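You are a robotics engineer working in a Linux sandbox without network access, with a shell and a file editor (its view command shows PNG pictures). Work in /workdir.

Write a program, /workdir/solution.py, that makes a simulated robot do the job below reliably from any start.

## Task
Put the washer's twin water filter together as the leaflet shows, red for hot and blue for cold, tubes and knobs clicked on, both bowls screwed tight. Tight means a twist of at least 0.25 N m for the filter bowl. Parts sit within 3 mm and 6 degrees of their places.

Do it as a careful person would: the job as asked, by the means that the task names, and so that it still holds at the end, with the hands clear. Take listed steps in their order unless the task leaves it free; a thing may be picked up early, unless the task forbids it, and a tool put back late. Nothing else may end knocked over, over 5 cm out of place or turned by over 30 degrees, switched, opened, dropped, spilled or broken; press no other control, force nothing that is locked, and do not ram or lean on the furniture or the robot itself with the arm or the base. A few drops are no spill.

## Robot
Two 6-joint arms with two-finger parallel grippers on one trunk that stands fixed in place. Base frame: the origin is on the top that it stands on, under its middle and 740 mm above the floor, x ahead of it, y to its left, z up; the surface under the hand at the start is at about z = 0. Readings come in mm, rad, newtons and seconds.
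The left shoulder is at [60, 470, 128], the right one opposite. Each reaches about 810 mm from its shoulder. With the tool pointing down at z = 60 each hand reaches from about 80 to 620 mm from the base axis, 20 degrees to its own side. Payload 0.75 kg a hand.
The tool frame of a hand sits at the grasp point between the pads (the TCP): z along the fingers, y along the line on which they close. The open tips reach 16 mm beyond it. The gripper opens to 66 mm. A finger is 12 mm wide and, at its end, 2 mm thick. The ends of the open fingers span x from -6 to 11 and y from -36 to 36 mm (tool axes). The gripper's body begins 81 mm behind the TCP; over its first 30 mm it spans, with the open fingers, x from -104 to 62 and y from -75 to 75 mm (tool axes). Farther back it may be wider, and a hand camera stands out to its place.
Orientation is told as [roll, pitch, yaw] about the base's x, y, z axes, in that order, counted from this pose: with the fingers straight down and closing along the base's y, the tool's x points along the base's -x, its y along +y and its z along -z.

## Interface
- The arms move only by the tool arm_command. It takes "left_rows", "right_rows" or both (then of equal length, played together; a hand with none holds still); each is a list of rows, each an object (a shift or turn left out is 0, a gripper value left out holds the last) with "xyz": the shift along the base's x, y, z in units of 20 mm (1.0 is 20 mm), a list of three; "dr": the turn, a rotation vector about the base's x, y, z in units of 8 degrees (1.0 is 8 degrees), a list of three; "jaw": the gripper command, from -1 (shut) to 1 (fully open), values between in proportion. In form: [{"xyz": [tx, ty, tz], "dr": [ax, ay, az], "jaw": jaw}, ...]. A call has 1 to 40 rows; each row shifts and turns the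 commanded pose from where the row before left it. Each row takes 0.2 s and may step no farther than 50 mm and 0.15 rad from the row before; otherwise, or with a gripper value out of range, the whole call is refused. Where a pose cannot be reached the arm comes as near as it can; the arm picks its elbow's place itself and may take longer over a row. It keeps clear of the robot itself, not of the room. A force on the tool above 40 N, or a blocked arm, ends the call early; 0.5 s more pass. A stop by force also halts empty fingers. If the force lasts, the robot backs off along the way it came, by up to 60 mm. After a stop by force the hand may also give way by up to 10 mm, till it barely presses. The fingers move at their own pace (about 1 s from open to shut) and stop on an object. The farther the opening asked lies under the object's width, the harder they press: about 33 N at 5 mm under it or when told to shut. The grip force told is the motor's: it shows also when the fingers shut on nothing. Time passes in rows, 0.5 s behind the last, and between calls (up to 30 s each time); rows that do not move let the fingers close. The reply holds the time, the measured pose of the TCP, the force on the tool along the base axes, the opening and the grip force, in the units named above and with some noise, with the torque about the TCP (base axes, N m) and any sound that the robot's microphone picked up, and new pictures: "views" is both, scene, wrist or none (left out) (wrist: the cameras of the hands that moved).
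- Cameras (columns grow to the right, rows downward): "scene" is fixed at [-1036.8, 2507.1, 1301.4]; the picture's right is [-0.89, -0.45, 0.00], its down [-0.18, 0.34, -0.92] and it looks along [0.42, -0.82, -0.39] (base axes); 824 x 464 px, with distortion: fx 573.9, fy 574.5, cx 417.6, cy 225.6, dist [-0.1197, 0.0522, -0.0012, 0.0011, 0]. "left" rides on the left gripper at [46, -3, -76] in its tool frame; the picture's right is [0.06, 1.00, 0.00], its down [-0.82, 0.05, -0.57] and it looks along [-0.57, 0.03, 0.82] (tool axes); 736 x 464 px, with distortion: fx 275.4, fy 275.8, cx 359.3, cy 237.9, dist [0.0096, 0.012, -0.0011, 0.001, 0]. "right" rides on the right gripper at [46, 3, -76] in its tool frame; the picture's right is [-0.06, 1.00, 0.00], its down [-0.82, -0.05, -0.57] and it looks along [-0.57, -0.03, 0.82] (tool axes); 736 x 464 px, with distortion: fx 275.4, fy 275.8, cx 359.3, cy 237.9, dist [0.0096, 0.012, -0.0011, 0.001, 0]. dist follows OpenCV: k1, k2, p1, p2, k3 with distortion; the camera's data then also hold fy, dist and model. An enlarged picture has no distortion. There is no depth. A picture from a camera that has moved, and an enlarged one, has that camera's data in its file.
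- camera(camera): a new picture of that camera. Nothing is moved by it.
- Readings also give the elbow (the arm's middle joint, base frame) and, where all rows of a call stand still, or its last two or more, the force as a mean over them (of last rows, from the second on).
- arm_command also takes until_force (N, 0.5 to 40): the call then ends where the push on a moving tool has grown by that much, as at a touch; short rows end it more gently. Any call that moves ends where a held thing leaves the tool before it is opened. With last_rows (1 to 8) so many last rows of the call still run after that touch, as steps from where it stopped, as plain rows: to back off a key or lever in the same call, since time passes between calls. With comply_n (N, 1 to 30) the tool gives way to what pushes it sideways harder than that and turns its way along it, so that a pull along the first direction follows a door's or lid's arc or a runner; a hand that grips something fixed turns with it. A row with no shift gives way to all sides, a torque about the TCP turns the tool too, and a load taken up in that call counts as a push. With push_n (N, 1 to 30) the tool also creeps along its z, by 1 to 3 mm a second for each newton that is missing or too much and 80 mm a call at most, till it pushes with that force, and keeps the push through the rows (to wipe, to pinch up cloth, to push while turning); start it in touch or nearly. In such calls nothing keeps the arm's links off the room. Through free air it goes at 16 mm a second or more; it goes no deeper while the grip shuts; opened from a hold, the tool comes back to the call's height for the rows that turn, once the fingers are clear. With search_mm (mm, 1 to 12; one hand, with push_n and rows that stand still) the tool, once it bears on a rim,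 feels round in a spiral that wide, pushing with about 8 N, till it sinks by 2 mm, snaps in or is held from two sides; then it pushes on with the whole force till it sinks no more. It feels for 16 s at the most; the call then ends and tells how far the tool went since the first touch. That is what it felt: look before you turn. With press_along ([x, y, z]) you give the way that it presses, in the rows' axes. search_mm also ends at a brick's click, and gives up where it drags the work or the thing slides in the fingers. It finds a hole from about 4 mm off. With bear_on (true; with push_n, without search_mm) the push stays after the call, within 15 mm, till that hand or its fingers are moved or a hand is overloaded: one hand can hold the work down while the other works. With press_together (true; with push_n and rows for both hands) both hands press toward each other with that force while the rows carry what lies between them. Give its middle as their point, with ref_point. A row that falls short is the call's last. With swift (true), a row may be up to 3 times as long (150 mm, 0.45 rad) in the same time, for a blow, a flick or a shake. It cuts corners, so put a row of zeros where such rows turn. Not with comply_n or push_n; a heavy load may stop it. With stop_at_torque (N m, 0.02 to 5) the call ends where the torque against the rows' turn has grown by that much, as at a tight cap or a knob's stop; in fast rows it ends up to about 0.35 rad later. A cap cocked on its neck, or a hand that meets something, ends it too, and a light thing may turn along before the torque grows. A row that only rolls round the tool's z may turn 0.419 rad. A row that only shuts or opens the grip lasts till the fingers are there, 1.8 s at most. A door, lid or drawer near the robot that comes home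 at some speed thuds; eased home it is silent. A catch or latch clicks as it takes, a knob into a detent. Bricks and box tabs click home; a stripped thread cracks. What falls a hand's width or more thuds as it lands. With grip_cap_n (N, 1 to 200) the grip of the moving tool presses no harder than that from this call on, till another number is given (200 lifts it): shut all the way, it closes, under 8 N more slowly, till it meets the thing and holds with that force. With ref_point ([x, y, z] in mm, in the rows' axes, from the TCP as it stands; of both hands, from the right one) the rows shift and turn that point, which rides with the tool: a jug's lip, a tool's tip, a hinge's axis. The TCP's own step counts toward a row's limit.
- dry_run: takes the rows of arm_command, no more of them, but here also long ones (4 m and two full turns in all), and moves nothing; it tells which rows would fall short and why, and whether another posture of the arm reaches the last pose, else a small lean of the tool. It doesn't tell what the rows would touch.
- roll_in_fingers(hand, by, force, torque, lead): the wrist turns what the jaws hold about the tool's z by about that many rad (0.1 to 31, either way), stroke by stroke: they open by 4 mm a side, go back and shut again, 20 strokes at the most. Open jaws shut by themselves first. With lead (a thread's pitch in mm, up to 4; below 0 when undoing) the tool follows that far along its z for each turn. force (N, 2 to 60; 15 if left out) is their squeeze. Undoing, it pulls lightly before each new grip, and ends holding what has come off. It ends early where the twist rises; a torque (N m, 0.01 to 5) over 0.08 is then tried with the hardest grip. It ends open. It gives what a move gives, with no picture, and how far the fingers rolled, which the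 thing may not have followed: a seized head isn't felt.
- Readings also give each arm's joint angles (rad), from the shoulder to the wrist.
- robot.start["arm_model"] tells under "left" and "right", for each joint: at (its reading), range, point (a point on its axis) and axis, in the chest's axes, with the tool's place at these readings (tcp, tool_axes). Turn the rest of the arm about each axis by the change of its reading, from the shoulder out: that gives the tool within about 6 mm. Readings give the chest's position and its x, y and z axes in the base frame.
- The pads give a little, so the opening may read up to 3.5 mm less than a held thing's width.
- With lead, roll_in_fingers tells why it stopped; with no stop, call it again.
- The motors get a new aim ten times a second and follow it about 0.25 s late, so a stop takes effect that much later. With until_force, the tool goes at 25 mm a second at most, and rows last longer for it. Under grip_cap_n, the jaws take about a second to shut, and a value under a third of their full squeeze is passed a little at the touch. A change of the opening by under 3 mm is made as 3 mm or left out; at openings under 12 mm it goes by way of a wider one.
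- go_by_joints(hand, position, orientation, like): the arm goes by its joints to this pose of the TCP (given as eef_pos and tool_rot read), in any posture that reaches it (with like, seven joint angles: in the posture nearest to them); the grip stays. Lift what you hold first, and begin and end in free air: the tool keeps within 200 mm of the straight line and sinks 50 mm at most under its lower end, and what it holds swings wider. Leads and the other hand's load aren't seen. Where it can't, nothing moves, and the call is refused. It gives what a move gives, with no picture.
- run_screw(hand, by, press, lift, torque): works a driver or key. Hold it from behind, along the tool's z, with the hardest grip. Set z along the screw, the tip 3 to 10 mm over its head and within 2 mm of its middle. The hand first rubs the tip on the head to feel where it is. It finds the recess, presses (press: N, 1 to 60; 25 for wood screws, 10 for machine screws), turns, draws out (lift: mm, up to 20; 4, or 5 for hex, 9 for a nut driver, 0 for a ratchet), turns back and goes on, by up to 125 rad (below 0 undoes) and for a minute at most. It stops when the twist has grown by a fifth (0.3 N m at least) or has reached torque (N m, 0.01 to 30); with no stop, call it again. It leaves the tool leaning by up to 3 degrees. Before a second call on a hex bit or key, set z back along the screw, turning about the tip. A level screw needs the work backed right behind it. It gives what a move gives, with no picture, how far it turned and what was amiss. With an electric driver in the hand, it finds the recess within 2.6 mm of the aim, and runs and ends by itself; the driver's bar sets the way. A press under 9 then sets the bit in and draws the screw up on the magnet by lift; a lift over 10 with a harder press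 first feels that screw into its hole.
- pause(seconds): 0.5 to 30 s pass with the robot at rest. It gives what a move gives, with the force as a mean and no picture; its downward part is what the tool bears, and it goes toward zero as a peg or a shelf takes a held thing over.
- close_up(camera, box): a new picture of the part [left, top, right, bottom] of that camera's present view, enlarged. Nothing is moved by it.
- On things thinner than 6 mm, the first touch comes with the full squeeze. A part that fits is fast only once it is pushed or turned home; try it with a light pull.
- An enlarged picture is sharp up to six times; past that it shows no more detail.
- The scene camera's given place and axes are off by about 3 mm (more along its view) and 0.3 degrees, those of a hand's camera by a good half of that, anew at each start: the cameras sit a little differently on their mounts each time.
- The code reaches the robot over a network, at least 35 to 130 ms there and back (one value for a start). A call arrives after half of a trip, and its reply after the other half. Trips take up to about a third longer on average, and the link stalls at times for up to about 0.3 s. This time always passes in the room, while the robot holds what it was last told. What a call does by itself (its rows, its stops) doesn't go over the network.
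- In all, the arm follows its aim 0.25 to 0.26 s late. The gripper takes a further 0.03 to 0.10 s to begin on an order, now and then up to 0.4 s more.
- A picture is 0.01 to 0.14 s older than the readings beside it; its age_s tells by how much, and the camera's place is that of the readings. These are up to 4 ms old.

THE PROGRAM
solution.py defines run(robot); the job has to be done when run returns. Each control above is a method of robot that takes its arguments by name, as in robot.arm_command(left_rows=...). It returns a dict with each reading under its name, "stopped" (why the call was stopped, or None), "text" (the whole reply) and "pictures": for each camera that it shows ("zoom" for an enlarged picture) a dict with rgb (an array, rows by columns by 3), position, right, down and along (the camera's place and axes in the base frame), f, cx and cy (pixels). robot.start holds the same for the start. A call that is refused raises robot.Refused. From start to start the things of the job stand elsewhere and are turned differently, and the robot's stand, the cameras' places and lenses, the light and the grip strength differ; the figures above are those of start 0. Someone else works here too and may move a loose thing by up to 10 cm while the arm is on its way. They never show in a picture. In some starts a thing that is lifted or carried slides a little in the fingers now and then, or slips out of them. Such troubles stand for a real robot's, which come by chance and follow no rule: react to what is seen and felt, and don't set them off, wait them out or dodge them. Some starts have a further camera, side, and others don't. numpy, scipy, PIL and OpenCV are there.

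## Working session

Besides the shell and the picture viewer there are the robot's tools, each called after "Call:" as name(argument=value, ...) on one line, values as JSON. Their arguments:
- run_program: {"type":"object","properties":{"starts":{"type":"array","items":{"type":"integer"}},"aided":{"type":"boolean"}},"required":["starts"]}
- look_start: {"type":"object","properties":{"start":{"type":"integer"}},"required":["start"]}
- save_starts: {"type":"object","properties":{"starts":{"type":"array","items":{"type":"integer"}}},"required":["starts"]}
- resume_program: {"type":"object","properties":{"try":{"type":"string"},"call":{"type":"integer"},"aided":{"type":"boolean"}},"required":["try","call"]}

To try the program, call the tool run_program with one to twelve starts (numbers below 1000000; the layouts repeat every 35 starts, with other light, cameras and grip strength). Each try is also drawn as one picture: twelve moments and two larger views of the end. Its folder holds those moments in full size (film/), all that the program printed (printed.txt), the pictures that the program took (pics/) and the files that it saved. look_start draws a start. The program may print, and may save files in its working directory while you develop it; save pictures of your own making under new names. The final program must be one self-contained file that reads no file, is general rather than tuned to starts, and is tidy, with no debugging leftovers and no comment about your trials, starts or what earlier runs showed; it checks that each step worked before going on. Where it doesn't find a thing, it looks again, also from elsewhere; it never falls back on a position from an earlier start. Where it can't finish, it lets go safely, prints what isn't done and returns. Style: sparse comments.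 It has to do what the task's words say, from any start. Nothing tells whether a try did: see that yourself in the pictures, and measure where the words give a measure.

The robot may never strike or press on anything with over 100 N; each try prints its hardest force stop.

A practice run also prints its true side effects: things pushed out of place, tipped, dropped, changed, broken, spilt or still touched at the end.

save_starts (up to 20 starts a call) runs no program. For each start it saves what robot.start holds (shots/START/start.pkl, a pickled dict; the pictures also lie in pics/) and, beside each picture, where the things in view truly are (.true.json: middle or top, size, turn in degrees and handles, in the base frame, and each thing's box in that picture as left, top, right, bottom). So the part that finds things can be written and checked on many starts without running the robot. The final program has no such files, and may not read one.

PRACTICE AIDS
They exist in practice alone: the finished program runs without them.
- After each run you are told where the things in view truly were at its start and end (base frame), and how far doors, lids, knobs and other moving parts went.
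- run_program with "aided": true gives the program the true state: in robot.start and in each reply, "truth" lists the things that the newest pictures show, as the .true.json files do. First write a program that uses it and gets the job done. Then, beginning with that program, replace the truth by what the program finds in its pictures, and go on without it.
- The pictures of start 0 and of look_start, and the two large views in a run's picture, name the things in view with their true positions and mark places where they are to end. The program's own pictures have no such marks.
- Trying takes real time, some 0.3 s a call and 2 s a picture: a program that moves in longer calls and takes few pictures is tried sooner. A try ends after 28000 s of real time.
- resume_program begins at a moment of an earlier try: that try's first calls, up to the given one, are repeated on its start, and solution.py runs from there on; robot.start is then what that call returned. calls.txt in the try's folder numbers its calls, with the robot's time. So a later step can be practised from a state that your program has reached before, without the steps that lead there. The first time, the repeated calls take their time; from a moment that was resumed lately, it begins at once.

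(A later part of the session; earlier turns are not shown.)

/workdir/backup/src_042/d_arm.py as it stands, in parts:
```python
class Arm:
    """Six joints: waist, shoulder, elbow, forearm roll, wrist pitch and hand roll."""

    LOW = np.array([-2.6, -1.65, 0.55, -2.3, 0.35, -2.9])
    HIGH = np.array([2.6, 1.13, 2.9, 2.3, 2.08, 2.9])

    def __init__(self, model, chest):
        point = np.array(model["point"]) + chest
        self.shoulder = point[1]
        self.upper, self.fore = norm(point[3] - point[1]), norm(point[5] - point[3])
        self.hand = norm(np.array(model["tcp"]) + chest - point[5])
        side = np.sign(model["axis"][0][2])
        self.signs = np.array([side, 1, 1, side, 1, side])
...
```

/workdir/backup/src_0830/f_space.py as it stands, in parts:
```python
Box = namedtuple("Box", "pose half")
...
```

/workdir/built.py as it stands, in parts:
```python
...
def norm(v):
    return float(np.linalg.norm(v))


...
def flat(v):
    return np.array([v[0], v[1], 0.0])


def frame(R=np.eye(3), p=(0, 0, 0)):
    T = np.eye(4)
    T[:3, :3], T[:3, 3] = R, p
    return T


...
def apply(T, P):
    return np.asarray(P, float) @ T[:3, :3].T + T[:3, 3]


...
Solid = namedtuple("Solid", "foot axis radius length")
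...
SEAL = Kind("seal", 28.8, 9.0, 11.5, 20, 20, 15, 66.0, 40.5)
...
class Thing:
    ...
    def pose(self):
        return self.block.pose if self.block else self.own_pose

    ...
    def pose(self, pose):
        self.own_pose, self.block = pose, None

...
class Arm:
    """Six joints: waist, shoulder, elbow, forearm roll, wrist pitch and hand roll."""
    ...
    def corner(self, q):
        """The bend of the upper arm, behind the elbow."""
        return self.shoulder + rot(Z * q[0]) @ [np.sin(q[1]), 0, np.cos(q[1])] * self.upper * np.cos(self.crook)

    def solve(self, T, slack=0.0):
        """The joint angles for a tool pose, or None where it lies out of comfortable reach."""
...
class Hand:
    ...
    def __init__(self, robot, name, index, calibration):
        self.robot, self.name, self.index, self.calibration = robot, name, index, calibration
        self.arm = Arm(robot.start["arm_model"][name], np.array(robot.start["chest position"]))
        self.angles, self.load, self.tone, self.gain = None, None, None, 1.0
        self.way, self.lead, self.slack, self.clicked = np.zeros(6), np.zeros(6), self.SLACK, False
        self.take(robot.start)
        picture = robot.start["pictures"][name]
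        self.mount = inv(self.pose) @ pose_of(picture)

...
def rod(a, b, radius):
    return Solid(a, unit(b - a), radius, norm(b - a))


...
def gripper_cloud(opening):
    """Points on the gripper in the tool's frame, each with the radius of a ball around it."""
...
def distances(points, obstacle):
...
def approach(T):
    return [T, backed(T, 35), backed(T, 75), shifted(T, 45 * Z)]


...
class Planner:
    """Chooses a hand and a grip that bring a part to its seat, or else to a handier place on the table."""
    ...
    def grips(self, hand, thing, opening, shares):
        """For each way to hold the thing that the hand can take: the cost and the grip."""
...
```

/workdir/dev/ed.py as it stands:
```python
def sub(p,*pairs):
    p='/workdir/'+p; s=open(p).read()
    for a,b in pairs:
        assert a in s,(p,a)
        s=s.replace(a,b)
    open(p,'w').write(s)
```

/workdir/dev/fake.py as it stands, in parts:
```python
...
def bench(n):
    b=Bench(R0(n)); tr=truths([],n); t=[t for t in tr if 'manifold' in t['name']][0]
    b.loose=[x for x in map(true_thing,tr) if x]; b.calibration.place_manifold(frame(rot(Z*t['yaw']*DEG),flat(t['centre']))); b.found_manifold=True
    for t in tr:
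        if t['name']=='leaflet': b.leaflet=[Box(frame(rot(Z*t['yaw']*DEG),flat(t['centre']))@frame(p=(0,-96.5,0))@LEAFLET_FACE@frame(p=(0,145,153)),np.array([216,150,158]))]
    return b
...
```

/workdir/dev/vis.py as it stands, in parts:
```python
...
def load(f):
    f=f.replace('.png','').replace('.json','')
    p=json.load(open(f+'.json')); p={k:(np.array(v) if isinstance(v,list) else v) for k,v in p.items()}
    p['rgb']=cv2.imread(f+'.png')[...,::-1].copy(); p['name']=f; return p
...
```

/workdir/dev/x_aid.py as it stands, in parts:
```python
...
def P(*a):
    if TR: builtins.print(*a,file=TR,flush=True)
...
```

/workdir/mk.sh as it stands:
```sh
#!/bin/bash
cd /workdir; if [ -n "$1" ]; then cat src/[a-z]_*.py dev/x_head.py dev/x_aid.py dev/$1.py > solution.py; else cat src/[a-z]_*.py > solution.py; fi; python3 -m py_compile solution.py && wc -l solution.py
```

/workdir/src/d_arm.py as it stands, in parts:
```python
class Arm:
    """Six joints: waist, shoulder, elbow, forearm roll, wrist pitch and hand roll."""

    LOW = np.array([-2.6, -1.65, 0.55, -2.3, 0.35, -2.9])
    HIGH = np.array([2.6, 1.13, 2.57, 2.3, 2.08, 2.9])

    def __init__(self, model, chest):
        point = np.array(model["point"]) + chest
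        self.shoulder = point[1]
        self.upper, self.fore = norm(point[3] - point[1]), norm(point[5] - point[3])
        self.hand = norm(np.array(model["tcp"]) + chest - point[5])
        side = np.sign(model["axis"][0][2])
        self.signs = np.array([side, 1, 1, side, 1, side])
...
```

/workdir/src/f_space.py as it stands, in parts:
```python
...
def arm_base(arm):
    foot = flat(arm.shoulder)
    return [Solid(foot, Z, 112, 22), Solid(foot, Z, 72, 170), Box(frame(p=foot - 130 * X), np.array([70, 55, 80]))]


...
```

```bash
cd /workdir/dev && ./r <<'E'
from fake import *
import glob
L=pickle.load(open('/workdir/runs/042_start312/log.pkl','rb')); print(L[0][2]['arm_model']['left']['range'])
for d in sorted(glob.glob('/workdir/runs/0[34]*/log.pkl')):
    L=pickle.load(open(d,'rb'))
    if 'arm_model' not in L[0][2]: continue
    o=[]
    for name in('left','right'):
        qs=[(r[name+'_joint angles'][3],i) for i,(n,a,r) in enumerate(L) if name+'_joint angles' in r]
        m=max(qs)
        if m[0]>2.45: o.append((name,m,np.round(L[m[1]][2][name+'_joint angles'],2)[[1,5]]))
    if o: print(d.split('/')[-2],o)
for n in (0,1,14,26):
    b=bench(n)
    for t in b.loose:
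        if t.kind is SEAL:
            for h in b.hands:
                Arm.HIGH[2]=2.9
                g=Planner(b).grips(h,t,66,(0.5,))
                g=[x for x in g if x[1][2,2]<-0.99]
                if g: print(n,t.centre,h.name,g[0][0],[h.arm.solve(T)[[1,2,4]].round(2) for T in approach(t.pose@g[0][1])][::2])
E
```

```text
[[-3.05433, 3.05433], [-1.81514, 1.22173], [0.0, 0.0], [0.03491, 3.10669], [-3.05433, 3.05433], [-1.8326, 2.19911], [-3.05433, 3.05433]]
030_start105 [('left', (2.714, 46), array([-0.38,  0.83]))]
030_start111 [('left', (2.592, 362), array([-0.46,  1.01]))]
030_start124 [('right', (2.499, 84), array([-0.14,  0.82]))]
030_start127 [('left', (2.649, 118), array([-0.29,  0.78])), ('right', (2.609, 45), array([-0.26,  0.82]))]
030_start128 [('right', (2.485, 87), array([-0.13,  0.84]))]
030_start134 [('left', (2.608, 87), array([-0.25,  0.8 ])), ('right', (2.525, 45), array([-0.17,  0.79]))]
030_start135 [('left', (2.693, 347), array([-0.3 ,  0.81]))]
032_start105 [('left', (2.724, 50), array([-0.4 ,  0.82])), ('right', (2.56, 557), array([-0.12,  0.95]))]
032_start114 [('left', (2.588, 499), array([-0.2 ,  1.05])), ('right', (2.532, 528), array([-0.19,  0.8 ]))]
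032_start124 [('right', (2.489, 109), array([-0.13,  0.81]))]
032_start127 [('left', (2.646, 148), array([-0.29,  0.78])), ('right', (2.62, 561), array([-0.28,  0.83]))]
032_start128 [('left', (2.634, 283), array([-0.51,  1.  ])), ('right', (2.505, 424), array([-0.33,  0.88]))]
032_start135 [('left', (2.597, 341), array([-0.13,  1.12]))]
033_start141 [('left', (2.613, 46), array([-0.25,  0.84])), ('right', (2.609, 435), array([-0.04,  1.07]))]
033_start142 [('left', (2.567, 320), array([-0.1 ,  1.11])), ('right', (2.491, 189), array([-0.29,  0.99]))]
033_start143 [('left', (2.524, 491), array([-0.14,  0.98])), ('right', (2.534, 197), array([-0.37,  0.96]))]
033_start144 [('left', (2.592, 278), array([-0.4 ,  0.68]))]
033_start145 [('left', (2.615, 247), array([-0.45,  0.67])), ('right', (2.468, 394), array([0.11, 1.18]))]
033_start147 [('left', (2.555, 332), array([-0.09,  1.03])), ('right', (2.508, 228), array([-0.35,  0.98]))]
033_start148 [('right', (2.635, 419), array([-0.23,  0.72]))]
033_start150 [('left', (2.478, 47), array([-0.13,  0.78])), ('right', (2.601, 104), array([-0.24,  0.78]))]
033_start151 [('left', (2.576, 50), array([-0.22,  0.79])), ('right', (2.663, 570), array([-0.31,  0.78]))]
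035_start161 [('left', (2.676, 113), array([-0.33,  0.78]))]
038_start1 [('left', (2.601, 46), array([-0.24,  0.85]))]
038_start14 [('right', (2.651, 71), array([-0.3 ,  0.75]))]
038_start3 [('left', (2.525, 190), array([-0.14,  0.98])), ('right', (2.532, 119), array([-0.38,  0.97]))]
038_start37 [('left', (2.503, 68), array([-0.15,  0.82])), ('right', (2.515, 99), array([-0.14,  0.95]))]
038_start5 [('left', (2.628, 158), array([-0.45,  0.65]))]
039_start105 [('left', (2.737, 51), array([-0.42,  0.8 ])), ('right', (2.576, 606), array([-0.11,  0.96]))]
039_start144 [('left', (2.597, 299), array([-0.41,  0.67])), ('right', (2.478, 523), array([-0.01,  0.76]))]
039_start161 [('left', (2.667, 119), array([-0.32,  0.79])), ('right', (2.473, 339), array([0.05, 1.09]))]
039_start172 [('left', (2.597, 536), array([-0.22,  1.  ])), ('right', (2.524, 379), array([-0.07,  0.82]))]
039_start177 [('left', (2.569, 301), array([-0.1 ,  1.11])), ('right', (2.496, 187), array([-0.3 ,  0.98]))]
039_start186 [('left', (2.574, 45), array([-0.22,  0.79])), ('right', (2.677, 105), array([-0.33,  0.78]))]
039_start199 [('left', (2.599, 46), array([-0.23,  0.8 ])), ('right', (2.69, 543), array([-0.36,  0.83]))]
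039_start93 [('left', (2.473, 55), array([-1.06,  1.28])), ('right', (2.697, 519), array([-0.32,  0.8 ]))]
040_start201 [('left', (2.669, 47), array([-0.32,  0.76])), ('right', (2.604, 667), array([-0.07,  1.13]))]
040_start213 [('left', (2.499, 133), array([-0.14,  0.74])), ('right', (2.66, 300), array([-0.33,  1.27]))]
040_start219 [('left', (2.747, 574), array([-0.44,  0.86]))]
040_start225 [('right', (2.653, 113), array([-0.3,  0.8]))]
040_start231 [('left', (2.66, 144), array([-0.32,  0.8 ]))]
040_start237 [('left', (2.655, 689), array([-0.08,  0.71])), ('right', (2.601, 48), array([-0.24,  0.83]))]
040_start243 [('left', (2.574, 131), array([-0.22,  0.76])), ('right', (2.501, 70), array([-0.14,  0.84]))]
041_start250 [('right', (2.545, 262), array([0.09, 1.14]))]
041_start256 [('left', (2.576, 48), array([-0.22,  0.79])), ('right', (2.663, 869), array([-0.33,  0.79]))]
041_start268 [('left', (2.482, 364), array([-0.28,  1.21])), ('right', (2.545, 525), array([-0.39,  0.83]))]
041_start274 [('left', (2.611, 95), array([-0.26,  0.79])), ('right', (2.531, 252), array([0.02, 1.05]))]
041_start277 [('left', (2.597, 716), array([-0.22,  1.  ])), ('right', (2.606, 367), array([-0.05,  1.04]))]
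041_start281 [('left', (2.601, 47), array([-0.24,  0.85])), ('right', (2.648, 254), array([-0.28,  0.96]))]
041_start289 [('left', (2.745, 706), array([-0.44,  0.87])), ('right', (2.522, 768), array([-0.17,  0.8 ]))]
042_start301 [('left', (2.669, 108), array([-0.32,  0.79])), ('right', (2.475, 320), array([0.05, 1.08]))]
042_start305 [('left', (2.625, 299), array([-0.16,  0.86])), ('right', (2.655, 591), array([-0.31,  0.81]))]
042_start307 [('right', (2.606, 47), array([-0.24,  0.8 ]))]
042_start312 [('left', (2.621, 613), array([-0.24,  0.98])), ('right', (2.618, 65), array([-0.26,  0.8 ]))]
042_start317 [('left', (2.56, 313), array([-0.  ,  0.99])), ('right', (2.492, 184), array([-0.3 ,  0.99]))]
042_start323 [('right', (2.637, 386), array([-0.23,  0.71]))]
042_start331 [('left', (2.461, 348), array([-0.29,  0.96])), ('right', (2.649, 159), array([-0.3 ,  0.82]))]
042_start338 [('left', (2.471, 328), array([-0.25,  1.22])), ('right', (2.7, 492), array([-0.32,  0.81]))]
0 [191.  464.    4.5] left 34.30812199733976 [array([-0.39,  2.72,  0.81]), array([-0.6 ,  2.56,  1.18])]
0 [401.  -18.    4.5] left 10.754723207904057 [array([0.9 , 0.82, 1.42]), array([0.88, 0.61, 1.65])]
0 [401.  -18.    4.5] right 4.571449842791938 [array([0.77, 1.08, 1.3 ]), array([0.71, 0.93, 1.5 ])]
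1 [205.  392.    4.5] left 2.295742333542118 [array([-0.27,  2.62,  0.79]), array([-0.46,  2.47,  1.13])]
1 [ 517.  -305.     4.5] right 0.039676386859310825 [array([0.58, 1.42, 1.14]), array([0.5 , 1.3 , 1.34])]
14 [539.  319.    4.5] left 0.025296570849741417 [array([0.63, 1.33, 1.18]), array([0.55, 1.21, 1.38])]
14 [ 169.  -354.     4.5] right 23.92944259205179 [array([-0.32,  2.67,  0.79]), array([-0.52,  2.51,  1.15])]
26 [ 81.  316.    4.5] left 3.163171999109265 [array([-0.3 ,  2.65,  0.79]), array([-0.5 ,  2.5 ,  1.15])]
26 [ 317.  -433.     4.5] right 0.005408543841573257 [array([-0.05,  2.39,  0.8 ]), array([-0.22,  2.27,  1.09])]
```

```bash
cd /workdir/dev && ./r <<'E'
from fake import *
for d,rng,name in(('042_start305',range(380,442),None),('042_start312',range(583,616),None)):
    L=pickle.load(open(f'/workdir/runs/{d}/log.pkl','rb'))
    for i in rng:
        n,a,r=L[i]
        h='left' if 'left_rows' in a else 'right'
        rows=a[h+'_rows']; sh=np.sum([x.get('xyz',[0,0,0]) for x in rows],0)*20
        ex=[l for l in r['text'].split('\n') if l and not l.startswith(('left','right','chest','clock','truth','stops so'))]
        if norm(sh)>0 or ex: print(i,h[0],np.round(sh,1),r[h+'_eef_pos'],np.round(r[h+'_joint angles'],2)[[0,1,3,4,5,6]],r[h+'_force'],r[h+'_grip_width'],ex)
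E
grep -E '^(==|!!|RECOVER|PICK|SET)' ../runs/042_start305/trace.txt | sed -n 20,60p
```

```text
380 r [-165.2  149.  -211.6] [136.5, -319.4, 102.1] [ 0.63 -0.25  2.41  0.4   1.45  1.13] [0.6, -0.5, 2.6] 65.9 []
382 r [-28.9   6.3 -38.8] [106.6, -311.4, 62.9] [ 0.74 -0.23  2.55  0.47  1.25  1.17] [1.3, 0.4, 2.2] 65.9 []
384 r [ -9.8  -0.1 -17.6] [97.9, -311.2, 47.8] [ 0.76 -0.2   2.59  0.5   1.18  1.16] [0.9, 1.1, 2.1] 65.9 []
385 r [ -5.8   1.5 -10.7] [97.9, -311.1, 46.9] [ 0.76 -0.2   2.6   0.5   1.17  1.15] [0.9, 0.2, 2.8] 65.9 []
386 r [-4.4  0.7 -7.3] [97.8, -311.2, 46.8] [ 0.76 -0.2   2.6   0.5   1.17  1.15] [0.3, -0.1, 2.1] 65.9 []
387 r [-4.3  0.7 -7.2] [97.7, -311.3, 46.7] [ 0.76 -0.2   2.6   0.5   1.17  1.15] [0.9, 0.2, 2.5] 65.9 []
388 r [-4.2  0.5 -7.3] [97.6, -311.4, 46.6] [ 0.76 -0.2   2.6   0.5   1.17  1.15] [1.9, 0.0, 1.9] 65.9 []
389 r [-3.7  0.9 -7. ] [97.5, -311.4, 46.6] [ 0.76 -0.2   2.6   0.5   1.17  1.15] [1.0, -0.2, 2.4] 65.9 []
395 r [ 3.1  0.4 79.6] [98.1, -313.5, 122.2] [ 0.77 -0.42  2.46  0.45  1.48  1.31] [-0.5, 0.4, -3.2] 65.9 []
397 r [ 81.7 -25.9  90.7] [180.1, -336.6, 212.7] [ 0.47 -0.34  2.07  0.34  1.86  0.34] [-3.6, -1.1, -2.9] 65.9 []
399 r [-111.    81.8   13.1] [67.3, -258.8, 225.1] [ 1.5  -0.3   1.92  0.04  1.81  1.33] [-1.1, -3.2, -2.1] 65.9 []
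401 r [ 59.7 -13.2   7. ] [129.0, -268.8, 233.4] [ 1.25 -0.3   1.89 -0.01  1.83 -1.34] [-0.9, -3.3, -3.4] 65.9 []
403 r [-130.8  -40.   -20.7] [-1.0, -306.1, 216.2] [ 2.26 -0.36  2.07 -0.3   1.86 -0.36] [-2.5, 2.6, 1.6] 65.9 []
405 r [ 144.2  -24.2 -133.8] [145.0, -331.5, 84.7] [ 0.38 -0.1   2.46  0.51  1.48 -2.26] [0.2, -0.4, 2.4] 65.9 []
407 r [-32.7  15.8 -26.3] [121.3, -320.3, 65.3] [ 0.49 -0.1   2.54  0.56  1.36 -2.26] [1.4, -0.1, 2.7] 65.9 []
409 r [-19.4   7.5 -20.4] [121.1, -320.3, 65.0] [ 0.49 -0.1   2.54  0.56  1.36 -2.26] [0.1, -0.2, 2.9] 65.9 []
410 r [-23.4   8.5 -24.1] [121.0, -320.5, 65.0] [ 0.49 -0.1   2.54  0.56  1.36 -2.26] [0.5, 0.2, 1.3] 65.9 []
411 r [-23.2   8.6 -24.1] [120.8, -320.5, 64.9] [ 0.49 -0.1   2.54  0.56  1.36 -2.26] [-0.2, 0.5, -0.5] 65.9 []
412 r [-23.2   8.6 -24.1] [120.8, -320.5, 65.0] [ 0.49 -0.1   2.54  0.56  1.36 -2.26] [0.9, -0.4, -0.1] 65.9 []
413 r [-23.2   8.6 -24.1] [120.5, -321.9, 64.5] [ 0.49 -0.1   2.54  0.55  1.36 -2.25] [2.2, 0.8, -2.2] 65.9 []
414 r [-23.    9.6 -23.7] [120.1, -322.4, 64.8] [ 0.49 -0.1   2.54  0.55  1.36 -2.25] [1.4, 2.0, -3.5] 65.9 []
420 r [ 4.4 -2.1 79.2] [122.7, -325.1, 141.6] [ 0.49 -0.32  2.4   0.52  1.66 -2.09] [0.4, 0.5, -3.4] 65.9 []
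422 r [ 52.3 -16.2  74.9] [177.3, -341.3, 214.3] [ 0.47 -0.36  2.08  0.33  1.86  0.34] [0.3, 0.7, -3.4] 65.9 []
424 r [-109.6   84.     5.8] [69.4, -259.2, 223.9] [ 1.49 -0.3   1.93  0.04  1.81  1.31] [-1.1, -4.5, -2.7] 65.9 []
426 r [ 54.3 -16.8   5.1] [122.5, -273.4, 228.5] [ 1.27 -0.31  1.92 -0.01  1.83 -1.33] [-1.0, -3.2, -1.8] 65.9 []
428 r [-125.2  -36.9  -14.4] [-3.7, -307.4, 213.4] [ 2.28 -0.36  2.08 -0.31  1.86 -0.35] [-2.7, 3.6, 0.1] 65.9 []
430 r [ 132.5   -9.6 -118.5] [128.8, -319.8, 98.9] [ 0.64 -0.26  2.44  0.41  1.44  1.16] [2.0, 1.9, 0.8] 65.9 []
432 r [-25.3   6.6 -40. ] [105.5, -313.7, 59.5] [ 0.73 -0.24  2.57  0.48  1.23  1.17] [0.9, -0.1, 2.8] 65.9 []
434 r [ -7.7   1.7 -14.6] [99.3, -311.5, 48.1] [ 0.76 -0.2   2.59  0.5   1.18  1.16] [1.8, 0.0, 2.8] 65.9 []
435 r [ -6.8   1.4 -10.8] [99.1, -311.5, 47.9] [ 0.76 -0.2   2.59  0.5   1.17  1.16] [1.0, 0.8, 2.2] 65.9 []
436 r [-5.3  0.9 -7.9] [99.0, -311.6, 47.8] [ 0.76 -0.2   2.59  0.5   1.17  1.16] [1.4, -1.3, 3.1] 65.9 []
437 r [-5.2  0.7 -8. ] [98.9, -311.7, 47.7] [ 0.76 -0.2   2.59  0.5   1.17  1.16] [-0.2, 0.0, 2.7] 65.9 []
438 r [-4.9  0.7 -7.8] [98.8, -311.8, 47.6] [ 0.76 -0.2   2.6   0.5   1.17  1.16] [0.4, -0.8, 2.7] 65.9 []
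439 r [-4.7  0.9 -7.6] [98.6, -311.7, 47.6] [ 0.76 -0.2   2.6   0.5   1.17  1.16] [1.0, -0.2, 1.6] 65.9 []
584 l [ -8.8   6.9 -57.5] [130.7, 322.9, 51.0] [ 0.92 -0.28  2.54  0.18  1.13  0.38] [0.2, -1.4, 3.8] 65.9 []
586 l [ -3.    2.  -17.1] [127.6, 325.3, 33.6] [ 0.93 -0.24  2.58  0.18  1.04  0.38] [1.4, -0.3, 2.9] 65.9 []
587 l [-2.1  0.9 -9.4] [127.2, 325.4, 30.6] [ 0.94 -0.23  2.58  0.18  1.03  0.38] [2.0, -1.6, 3.3] 65.9 []
588 l [-1.6  0.8 -4.6] [127.1, 325.6, 30.5] [ 0.94 -0.23  2.58  0.18  1.03  0.38] [1.1, -0.5, 2.5] 65.9 []
589 l [-1.   0.4 -3.9] [127.0, 325.7, 30.4] [ 0.94 -0.23  2.59  0.19  1.03  0.38] [0.4, -0.4, 3.1] 65.9 []
590 l [-0.6  0.1 -3.7] [126.9, 325.8, 30.3] [ 0.94 -0.23  2.59  0.19  1.03  0.38] [0.5, -0.3, 2.9] 65.9 []
591 l [-0.6  0.1 -3.7] [126.8, 325.8, 30.3] [ 0.94 -0.23  2.59  0.19  1.03  0.38] [1.3, -0.2, 1.8] 65.9 []
594 l [ 3.9 -5.2 79.4] [128.5, 321.9, 104.2] [ 0.94 -0.42  2.44  0.17  1.35  0.42] [0.0, 0.3, -4.5] 65.9 []
599 l [-97.1 -15.   99.8] [33.2, 306.3, 204.8] [ 2.03 -0.38  2.11 -0.26  1.84 -0.3 ] [0.9, 2.0, -3.1] 65.9 []
601 l [135.4  -9.3  17.3] [164.8, 298.3, 222.4] [ 0.98 -0.35  1.97  0.04  1.78 -1.32] [-1.7, 3.6, -1.5] 65.9 []
603 l [-52.3 -22.2   7.3] [117.6, 274.5, 229.6] [ 1.21 -0.34  1.94  0.08  1.8   1.34] [-1.3, 1.4, -3.3] 65.9 []
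605 l [ 83.8 100.5 -17.8] [200.7, 372.4, 214.5] [ 0.19 -0.4   2.11  0.37  1.84  0.35] [4.3, -1.3, 1.4] 65.9 []
607 l [ -87.4  -58.4 -125.7] [112.3, 314.3, 90.6] [ 1.34 -0.36  2.44 -0.08  1.31 -0.5 ] [-0.5, -0.5, 3.2] 65.9 []
609 l [  2.5   8.1 -38.7] [114.7, 322.0, 52.7] [ 1.33 -0.32  2.55 -0.1   1.13 -0.48] [-0.5, -0.9, 2.7] 65.9 []
611 l [  2.2   4.7 -20.1] [116.1, 326.7, 33.0] [ 1.32 -0.28  2.6  -0.11  1.03 -0.47] [-0.4, -1.5, 3.4] 65.9 []
612 l [  1.9   2.7 -10.3] [118.7, 329.5, 22.9] [ 1.31 -0.24  2.62 -0.12  0.98 -0.47] [-0.9, -1.3, 3.1] 65.9 []
614 l [-0.1 -7.8 51.7] [118.8, 326.5, 67.4] [ 1.31 -0.38  2.54 -0.11  1.18 -0.5 ] [0.5, -0.5, -4.2] 35.9 []
PICK #285 bowl left [320. 341.  29.] tilt 89 grip 45
SET #294 [320. 340.   0.] 1.0
== bowl red #303 t469
PICK #303 bowl left [319. 340.  46.] tilt 0 grip 0
== bowl blue #378 t579
PICK #378 bowl right [  92. -313.   28.] tilt 90 grip 60
!! pick #389 the hand does not get to the bowl
RECOVER #389
== bowl blue #404 t617
PICK #404 bowl right [  90. -315.   24.] tilt 89 grip 45
!! pick #414 the hand does not get to the bowl
RECOVER #414
== bowl blue #429 t657
PICK #429 bowl right [  90. -314.   26.] tilt 89 grip 60
!! pick #439 the hand does not get to the bowl
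RECOVER #439
== bowl blue #454 t698
PICK #454 bowl right [  90. -314.   25.] tilt 89 grip 90
SET #463 [117.  39.  28.] 0.0
== bowl blue #472 t736
PICK #472 bowl right [138.  -1.  27.] tilt 89 grip 60
SET #481 [140.   0.   0.] 1.0
== bowl blue #490 t775
PICK #490 bowl left [140.  -1.  45.] tilt 1 grip 0
== knob red #555 t875
PICK #555 red knob left [363. 489.  11.] tilt 0 grip 0
== knob blue #583 t920
PICK #583 blue knob right [ 228. -403.   10.] tilt 0 grip 0
```

```bash
cd /workdir/dev && ./r <<'E'
from fake import *
import glob
def rep(arm,q,w):
    T=arm.pose(q); c=gripper_cloud(w); P=apply(T,c[:,:3]); foot=flat(arm.shoulder)
    r=np.linalg.norm((P-foot)[:,:2],axis=1)-c[:,3]
    out=[]
    for lo,hi in((0,40),(40,70),(70,100),(100,130),(130,170),(170,230)):
        m=(P[:,2]>=lo)&(P[:,2]<hi); out.append(r[m].min() if m.any() else 999)
    up=(distances(P,rod(arm.shoulder,arm.corner(q),0.1))-c[:,3])
    return np.round(out).astype(int),round(up.min()),c[np.argmin(up),:3].round()
rows=[]
for d in sorted(glob.glob('/workdir/runs/0[34]*/log.pkl')):
    L=pickle.load(open(d,'rb'))
    if 'arm_model' not in L[0][2]: continue
    for name in('left','right'):
        arm=Arm(L[0][2]['arm_model'][name],np.array(L[0][2]['chest position']))
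        best=None
        for i,(n,a,r) in enumerate(L):
            if name+'_rows' not in a or not i: continue
            q=np.array(r[name+'_joint angles'])[[0,1,3,4,5,6]]*arm.signs
            if q[2]<2.4: continue
            sh=np.sum([x.get('xyz',[0,0,0]) for x in a[name+'_rows']],0)*20
            mv=np.array(r[name+'_eef_pos'])-L[i-1][2][name+'_eef_pos']
            stall=norm(sh)>3.5 and norm(mv)<0.6 and norm(r[name+'_force'])<6
            o=rep(arm,q,r[name+'_grip_width'])
            if best is None or (stall,-o[1])>best[0]: best=((stall,-o[1]),d.split('/')[-2],name[0],i,q.round(2),o)
        if best: rows.append(best)
for r in sorted(rows,key=lambda r:-r[0][1])[:45]: print(r[0][0]*'STALL',*r[1:])
for r in rows:
    if r[0][0]: print('S',*r[1:])
E
```

```text
 040_start219 l 570 [-0.78 -0.54  2.69  0.03  1.03 -0.  ] (array([134, 129, 125, 120,  71,  79]), 71, array([ 64.,   0., -80.]))
 041_start289 l 703 [-0.78 -0.53  2.69  0.02  1.02 -0.09] (array([134, 128, 124, 119,  71,  80]), 71, array([ 64.,  18., -80.]))
 030_start135 l 359 [-1.65 -0.54  2.68 -0.59  0.99 -1.39] (array([999, 165, 124,  74,  72,  71]), 72, array([ -80.,   52., -112.]))
 030_start105 l 44 [-0.09 -0.43  2.69  0.07  0.91  1.42] (array([134, 122, 105,  79,  78,  79]), 79, array([ 11., -71., -87.]))
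STALL 040_start213 r 284 [ 1.78 -0.34  2.66 -0.66  1.28  2.43] (array([999, 118,  93,  85,  79,  76]), 80, array([ -5., -71., -87.]))
STALL 039_start105 l 45 [-0.06 -0.55  2.61  0.02  1.11 -1.56] (array([999, 115, 101,  90,  78,  77]), 84, array([ -4.,  69., -63.]))
 041_start281 r 253 [ 1.94 -0.29  2.65 -0.1   0.97 -0.32] (array([119, 117, 116,  84,  87,  93]), 84, array([ 58.,  71., -87.]))
STALL 032_start105 l 43 [-0.06 -0.55  2.61  0.02  1.11 -1.52] (array([999, 115, 100,  90,  78,  77]), 85, array([ 24.,  69., -63.]))
 041_start277 l 712 [-0.94 -0.23  2.59 -0.18  1.02 -0.37] (array([122, 118, 116,  87,  94, 102]), 86, array([ 58.,  71., -87.]))
STALL 042_start312 l 589 [-0.94 -0.23  2.59 -0.19  1.03 -0.38] (array([123, 119, 116,  87,  95, 103]), 87, array([ 58.,  71., -87.]))
 032_start128 l 283 [ 0.58 -0.51  2.63 -0.02  1.    0.12] (array([999, 148, 141, 134,  88,  94]), 88, array([ 64., -18., -80.]))
 033_start141 l 44 [-0.37 -0.29  2.6  -0.    0.9   0.74] (array([154, 142, 132,  90,  96,  98]), 90, array([ 58., -71., -87.]))
 039_start199 r 539 [ 0.09 -0.44  2.63 -0.07  0.99 -0.07] (array([149, 145, 139, 136,  90, 101]), 90, array([ 64.,  18., -80.]))
 038_start1 l 44 [-0.4  -0.28  2.58  0.01  0.91  0.88] (array([156, 148, 138,  91,  98, 100]), 91, array([ 58., -71., -87.]))
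 041_start281 l 42 [-0.39 -0.33  2.56 -0.    0.99  0.92] (array([148, 136, 127, 117,  90,  99]), 91, array([ 58., -71., -87.]))
 039_start172 l 535 [-0.98 -0.22  2.6  -0.16  1.   -0.31] (array([124, 123, 122,  92,  98, 106]), 92, array([ 58.,  71., -87.]))
 039_start186 r 104 [-0.33 -0.33  2.68  0.05  0.78  1.31] (array([146, 128, 121,  95,  91, 999]), 92, array([  40.,  -52., -112.]))
STALL 042_start305 r 388 [ 0.76 -0.2   2.6   0.5   1.17  1.15] (array([188, 113,  97,  92,  96, 108]), 92, array([-37., -71., -87.]))
 035_start161 l 113 [-1.18 -0.33  2.68 -0.07  0.78 -1.48] (array([157, 143, 134,  97,  94, 201]), 94, array([   0.,   52., -112.]))
 040_start231 l 141 [-1.2  -0.32  2.66 -0.01  0.8   1.38] (array([146, 135, 122,  96,  94, 999]), 94, array([  40.,  -52., -112.]))
 042_start312 r 60 [ 0.97 -0.34  2.57 -0.05  0.96 -1.04] (array([147, 136, 120, 113,  95, 100]), 95, array([ 58.,  71., -87.]))
 032_start127 l 147 [-0.93 -0.3   2.65  0.01  0.78 -1.29] (array([152, 141, 127,  97,  96, 999]), 96, array([  40.,   52., -112.]))
 042_start301 l 108 [-1.23 -0.32  2.67 -0.01  0.79  1.52] (array([147, 131, 124,  98,  96, 999]), 96, array([   0.,  -52., -112.]))
 030_start127 l 118 [-0.92 -0.29  2.65  0.01  0.78 -1.33] (array([152, 135, 127, 100,  97, 999]), 97, array([  40.,   52., -112.]))
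 039_start161 l 116 [-1.23 -0.35  2.65 -0.02  0.85  1.55] (array([151, 137, 124,  98,  97,  97]), 97, array([   0.,  -52., -112.]))
 032_start114 l 498 [-0.8  -0.21  2.59  0.05  1.05  0.01] (array([133, 135, 138,  98, 112, 122]), 98, array([ 64., -18., -80.]))
 032_start127 r 42 [ 1.55 -0.35  2.56  0.01  0.97 -1.17] (array([167, 154, 144, 131,  98, 102]), 98, array([ 58.,  71., -87.]))
 042_start331 r 159 [ 0.55 -0.3   2.65  0.1   0.82  1.31] (array([158, 149, 136,  99,  98,  98]), 98, array([  40.,  -52., -112.]))
 030_start127 r 42 [ 1.54 -0.35  2.56  0.02  0.97 -1.22] (array([167, 154, 143, 131,  99, 102]), 99, array([ 58.,  71., -87.]))
 040_start201 l 46 [-1.42 -0.33  2.67 -0.1   0.77 -1.47] (array([154, 136, 129, 102,  98, 154]), 99, array([   0.,   52., -112.]))
 030_start111 l 361 [-0.79 -0.46  2.59 -0.02  1.01 -0.11] (array([999, 159, 152, 146,  99, 107]), 100, array([ 64.,  18., -80.]))
 030_start134 l 80 [-1.11 -0.35  2.56 -0.01  0.94  1.16] (array([155, 141, 130, 117, 100, 103]), 100, array([ 58., -71., -87.]))
STALL 040_start225 r 114 [ 1.13 -0.3   2.65 -0.1   0.8  -1.35] (array([150, 135, 127, 102, 101, 999]), 101, array([  40.,   52., -112.]))
 041_start256 r 867 [ 1.21 -0.37  2.64 -0.    0.85  0.17] (array([163, 158, 149, 103, 109, 109]), 103, array([ 64., -18., -80.]))
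 038_start14 r 70 [ 0.92 -0.31  2.65 -0.07  0.75 -1.57] (array([160, 143, 135, 108, 104, 207]), 105, array([   0.,   52., -112.]))
 041_start274 l 95 [-1.13 -0.26  2.61 -0.01  0.79  1.24] (array([160, 149, 136, 104, 105, 999]), 105, array([  40.,  -52., -112.]))
 033_start151 r 566 [ 1.23 -0.4   2.6  -0.    0.94  0.08] (array([169, 164, 156, 153, 106, 113]), 106, array([ 64., -18., -80.]))
 042_start338 r 491 [ 1.12 -0.32  2.7  -1.2   0.81  1.73] (array([999, 256, 156, 138, 103, 131]), 107, array([  40.,  -52., -145.]))
 042_start323 r 380 [-0.44 -0.46  2.54  0.6   1.09 -1.79] (array([999, 999, 176, 147, 107, 103]), 109, array([ 58.,  71., -87.]))
 039_start93 r 519 [ 1.1  -0.32  2.7  -1.22  0.8   1.73] (array([999, 260, 158, 142, 106, 134]), 110, array([  40.,  -52., -145.]))
 033_start148 r 411 [-0.42 -0.44  2.53  0.6   1.09 -1.8 ] (array([999, 999, 173, 149, 110, 107]), 112, array([ 58.,  71., -87.]))
 040_start237 r 40 [ 0.44 -0.34  2.56  0.05  0.96  0.24] (array([167, 162, 156, 154, 113, 117]), 113, array([ 64., -18., -80.]))
 039_start93 l 55 [-1.3  -1.06  2.47  0.04  1.28 -0.  ] (array([999, 999, 999, 999, 999, 110]), 114, array([ 64.,   0., -80.]))
 041_start268 l 364 [ 0.22 -0.28  2.48 -0.03  1.21 -0.04] (array([999, 149, 150, 152, 113, 127]), 116, array([ 64.,  18., -80.]))
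 040_start237 l 688 [-0.98 -0.28  2.66 -1.11  0.8   1.6 ] (array([999, 251, 160, 145, 113, 144]), 119, array([  40.,  -52., -145.]))
S 032_start105 l 43 [-0.06 -0.55  2.61  0.02  1.11 -1.52] (array([999, 115, 100,  90,  78,  77]), 85, array([ 24.,  69., -63.]))
S 039_start105 l 45 [-0.06 -0.55  2.61  0.02  1.11 -1.56] (array([999, 115, 101,  90,  78,  77]), 84, array([ -4.,  69., -63.]))
S 040_start213 r 284 [ 1.78 -0.34  2.66 -0.66  1.28  2.43] (array([999, 118,  93,  85,  79,  76]), 80, array([ -5., -71., -87.]))
S 040_start225 r 114 [ 1.13 -0.3   2.65 -0.1   0.8  -1.35] (array([150, 135, 127, 102, 101, 999]), 101, array([  40.,   52., -112.]))
S 042_start305 r 388 [ 0.76 -0.2   2.6   0.5   1.17  1.15] (array([188, 113,  97,  92,  96, 108]), 92, array([-37., -71., -87.]))
S 042_start307 r 74 [ 0.69 -0.18  2.54  0.05  0.83 -0.01] (array([190, 187, 182, 136, 144, 999]), 138, array([ 64.,   0., -80.]))
S 042_start312 l 589 [-0.94 -0.23  2.59 -0.19  1.03 -0.38] (array([123, 119, 116,  87,  95, 103]), 87, array([ 58.,  71., -87.]))
```

```bash
cd /workdir/dev && ./r <<'E'
from ed import sub
sub('src/d_arm.py',("HIGH = np.array([2.6, 1.13, 2.57,","HIGH = np.array([2.6, 1.13, 2.9,"))
sub('src/f_space.py',("""    return [Solid(foot, Z, 112, 22), Solid(foot, Z, 72, 170), Box(frame(p=foot - 130 * X), np.array([70, 55, 80]))]
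""","""    tiers = [Solid(foot, Z, radius, height) for radius, height in ((112, 22), (90, 120), (72, 170))]
    return tiers + [Box(frame(p=foot - 130 * X), np.array([70, 55, 80]))]
"""))
E
cd /workdir && ./mk.sh all && cd dev && (python3 fake.py $(seq 0 2 34) > /tmp/f2a.txt & python3 fake.py $(seq 1 2 34) > /tmp/f2b.txt; wait); for x in a b; do diff <(sed 's/ [0-9]*s$//; s/([-0-9]*)//g' /tmp/f1$x.txt) <(sed 's/ [0-9]*s$//; s/([-0-9]*)//g' /tmp/f2$x.txt); done
```

```text
2308 solution.py
1c1
< 0 s:L0 s:R0 t:L0 t:R0 c:R0>L0 c:L15 b:L60>L0 b:R60>R0 k:? k:R0
---
> 0 s:L30>L0 s:R0 t:L0 t:R0 c:R0>L0 c:L15 b:L60>L0 b:R60>R0 k:? k:R0
6c6
< 10 s:L0 s:R0 t:L0 t:R0 c:[0.80]R0 c:L0>R0 b:L0 b:R105_R60>R0 k:L0 k:R0
---
> 10 s:L0 s:R0 t:L0 t:R0 c:[0.80]R0 c:L0>R0 b:L0 b:R105_R60>R0 k:L0 k:R15
8c8
< 14 s:L0 s:R0 t:L0 t:R0 c:[0.71]R15 c:L15 b:L60>L0 b:R60>R0 k:L0 k:R0
---
> 14 s:L0 s:R15 t:L0 t:R0 c:[0.71]R15 c:L15 b:L60>L0 b:R60>R0 k:L0 k:R0
12,13c12,13
< 22 s:R0>L0 s:L0 t:[0.90]R30 t:L0 c:R0>L0 c:L0 b:R45>L0 b:R45>L0 k:L0 k:R0>L0
< 24 s:L0 s:R0 t:L0 t:R0 c:R0 c:R15 b:R45>R0 b:R60>R0 k:? k:?
---
> 22 s:R15>L0 s:L0 t:[0.90]R30 t:L0 c:R0>L0 c:L0 b:R45>L0 b:R45>L0 k:L0 k:R0>L0
> 24 s:L0 s:R0 t:L0 t:R0 c:R15 c:R15 b:R45>R0 b:R60>R0 k:? k:?
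17c17
< 32 s:R0 s:L0 t:R0 t:L0 c:R0 c:L0 b:L60>R15>R0 b:L45>L0 k:L15>R0 k:L45
---
> 32 s:R0 s:L0 t:R0 t:L0 c:R0 c:L0 b:L60>R15>R0 b:L45>L0 k:L15>R0 k:L45>L0
5,6c5,6
< 9 s:L0 s:[0.85]R0 t:L0 t:R15 c:L0 c:[0.76]L0 b:L45>L0 b:R45>[0.65]L0 k:L15 k:R0
< 11 s:L0 s:R0 t:L0 t:R0 c:[0.73]R0 c:[0.72]L15 b:L105_L60>L0 b:R60>R0 k:L0 k:R0
---
> 9 s:L0 s:[0.85]R0 t:L0 t:R15 c:L0 c:[0.76]L0 b:L45>L0 b:R45>[0.65]L0 k:L30 k:R0
> 11 s:L0 s:R0 t:L0 t:R0 c:[0.73]R0 c:[0.72]L15 b:L105_L60>L0 b:R60>R0 k:L0 k:R15
8c8
< 15 s:L0 s:R0 t:L0 t:R0 c:[0.87]R15 c:[0.79]L15 b:L60>L0 b:R60>R0 k:L0 k:R0
---
> 15 s:L0 s:R15 t:L0 t:R0 c:[0.87]R15 c:[0.79]L15 b:L60>L0 b:R60>R0 k:L0 k:R0
12c12
< 23 s:[0.82]R15 s:? t:L0 t:R0 c:[0.85]L0 c:L15>R15 b:L60>[0.78]L0 b:R45>[0.60]R0 k:L0 k:R0
---
> 23 s:[0.82]R15 s:? t:L0 t:R0 c:[0.85]L0 c:L15>R15 b:L60>[0.78]L0 b:R60>[0.60]R0 k:L0 k:R0
```

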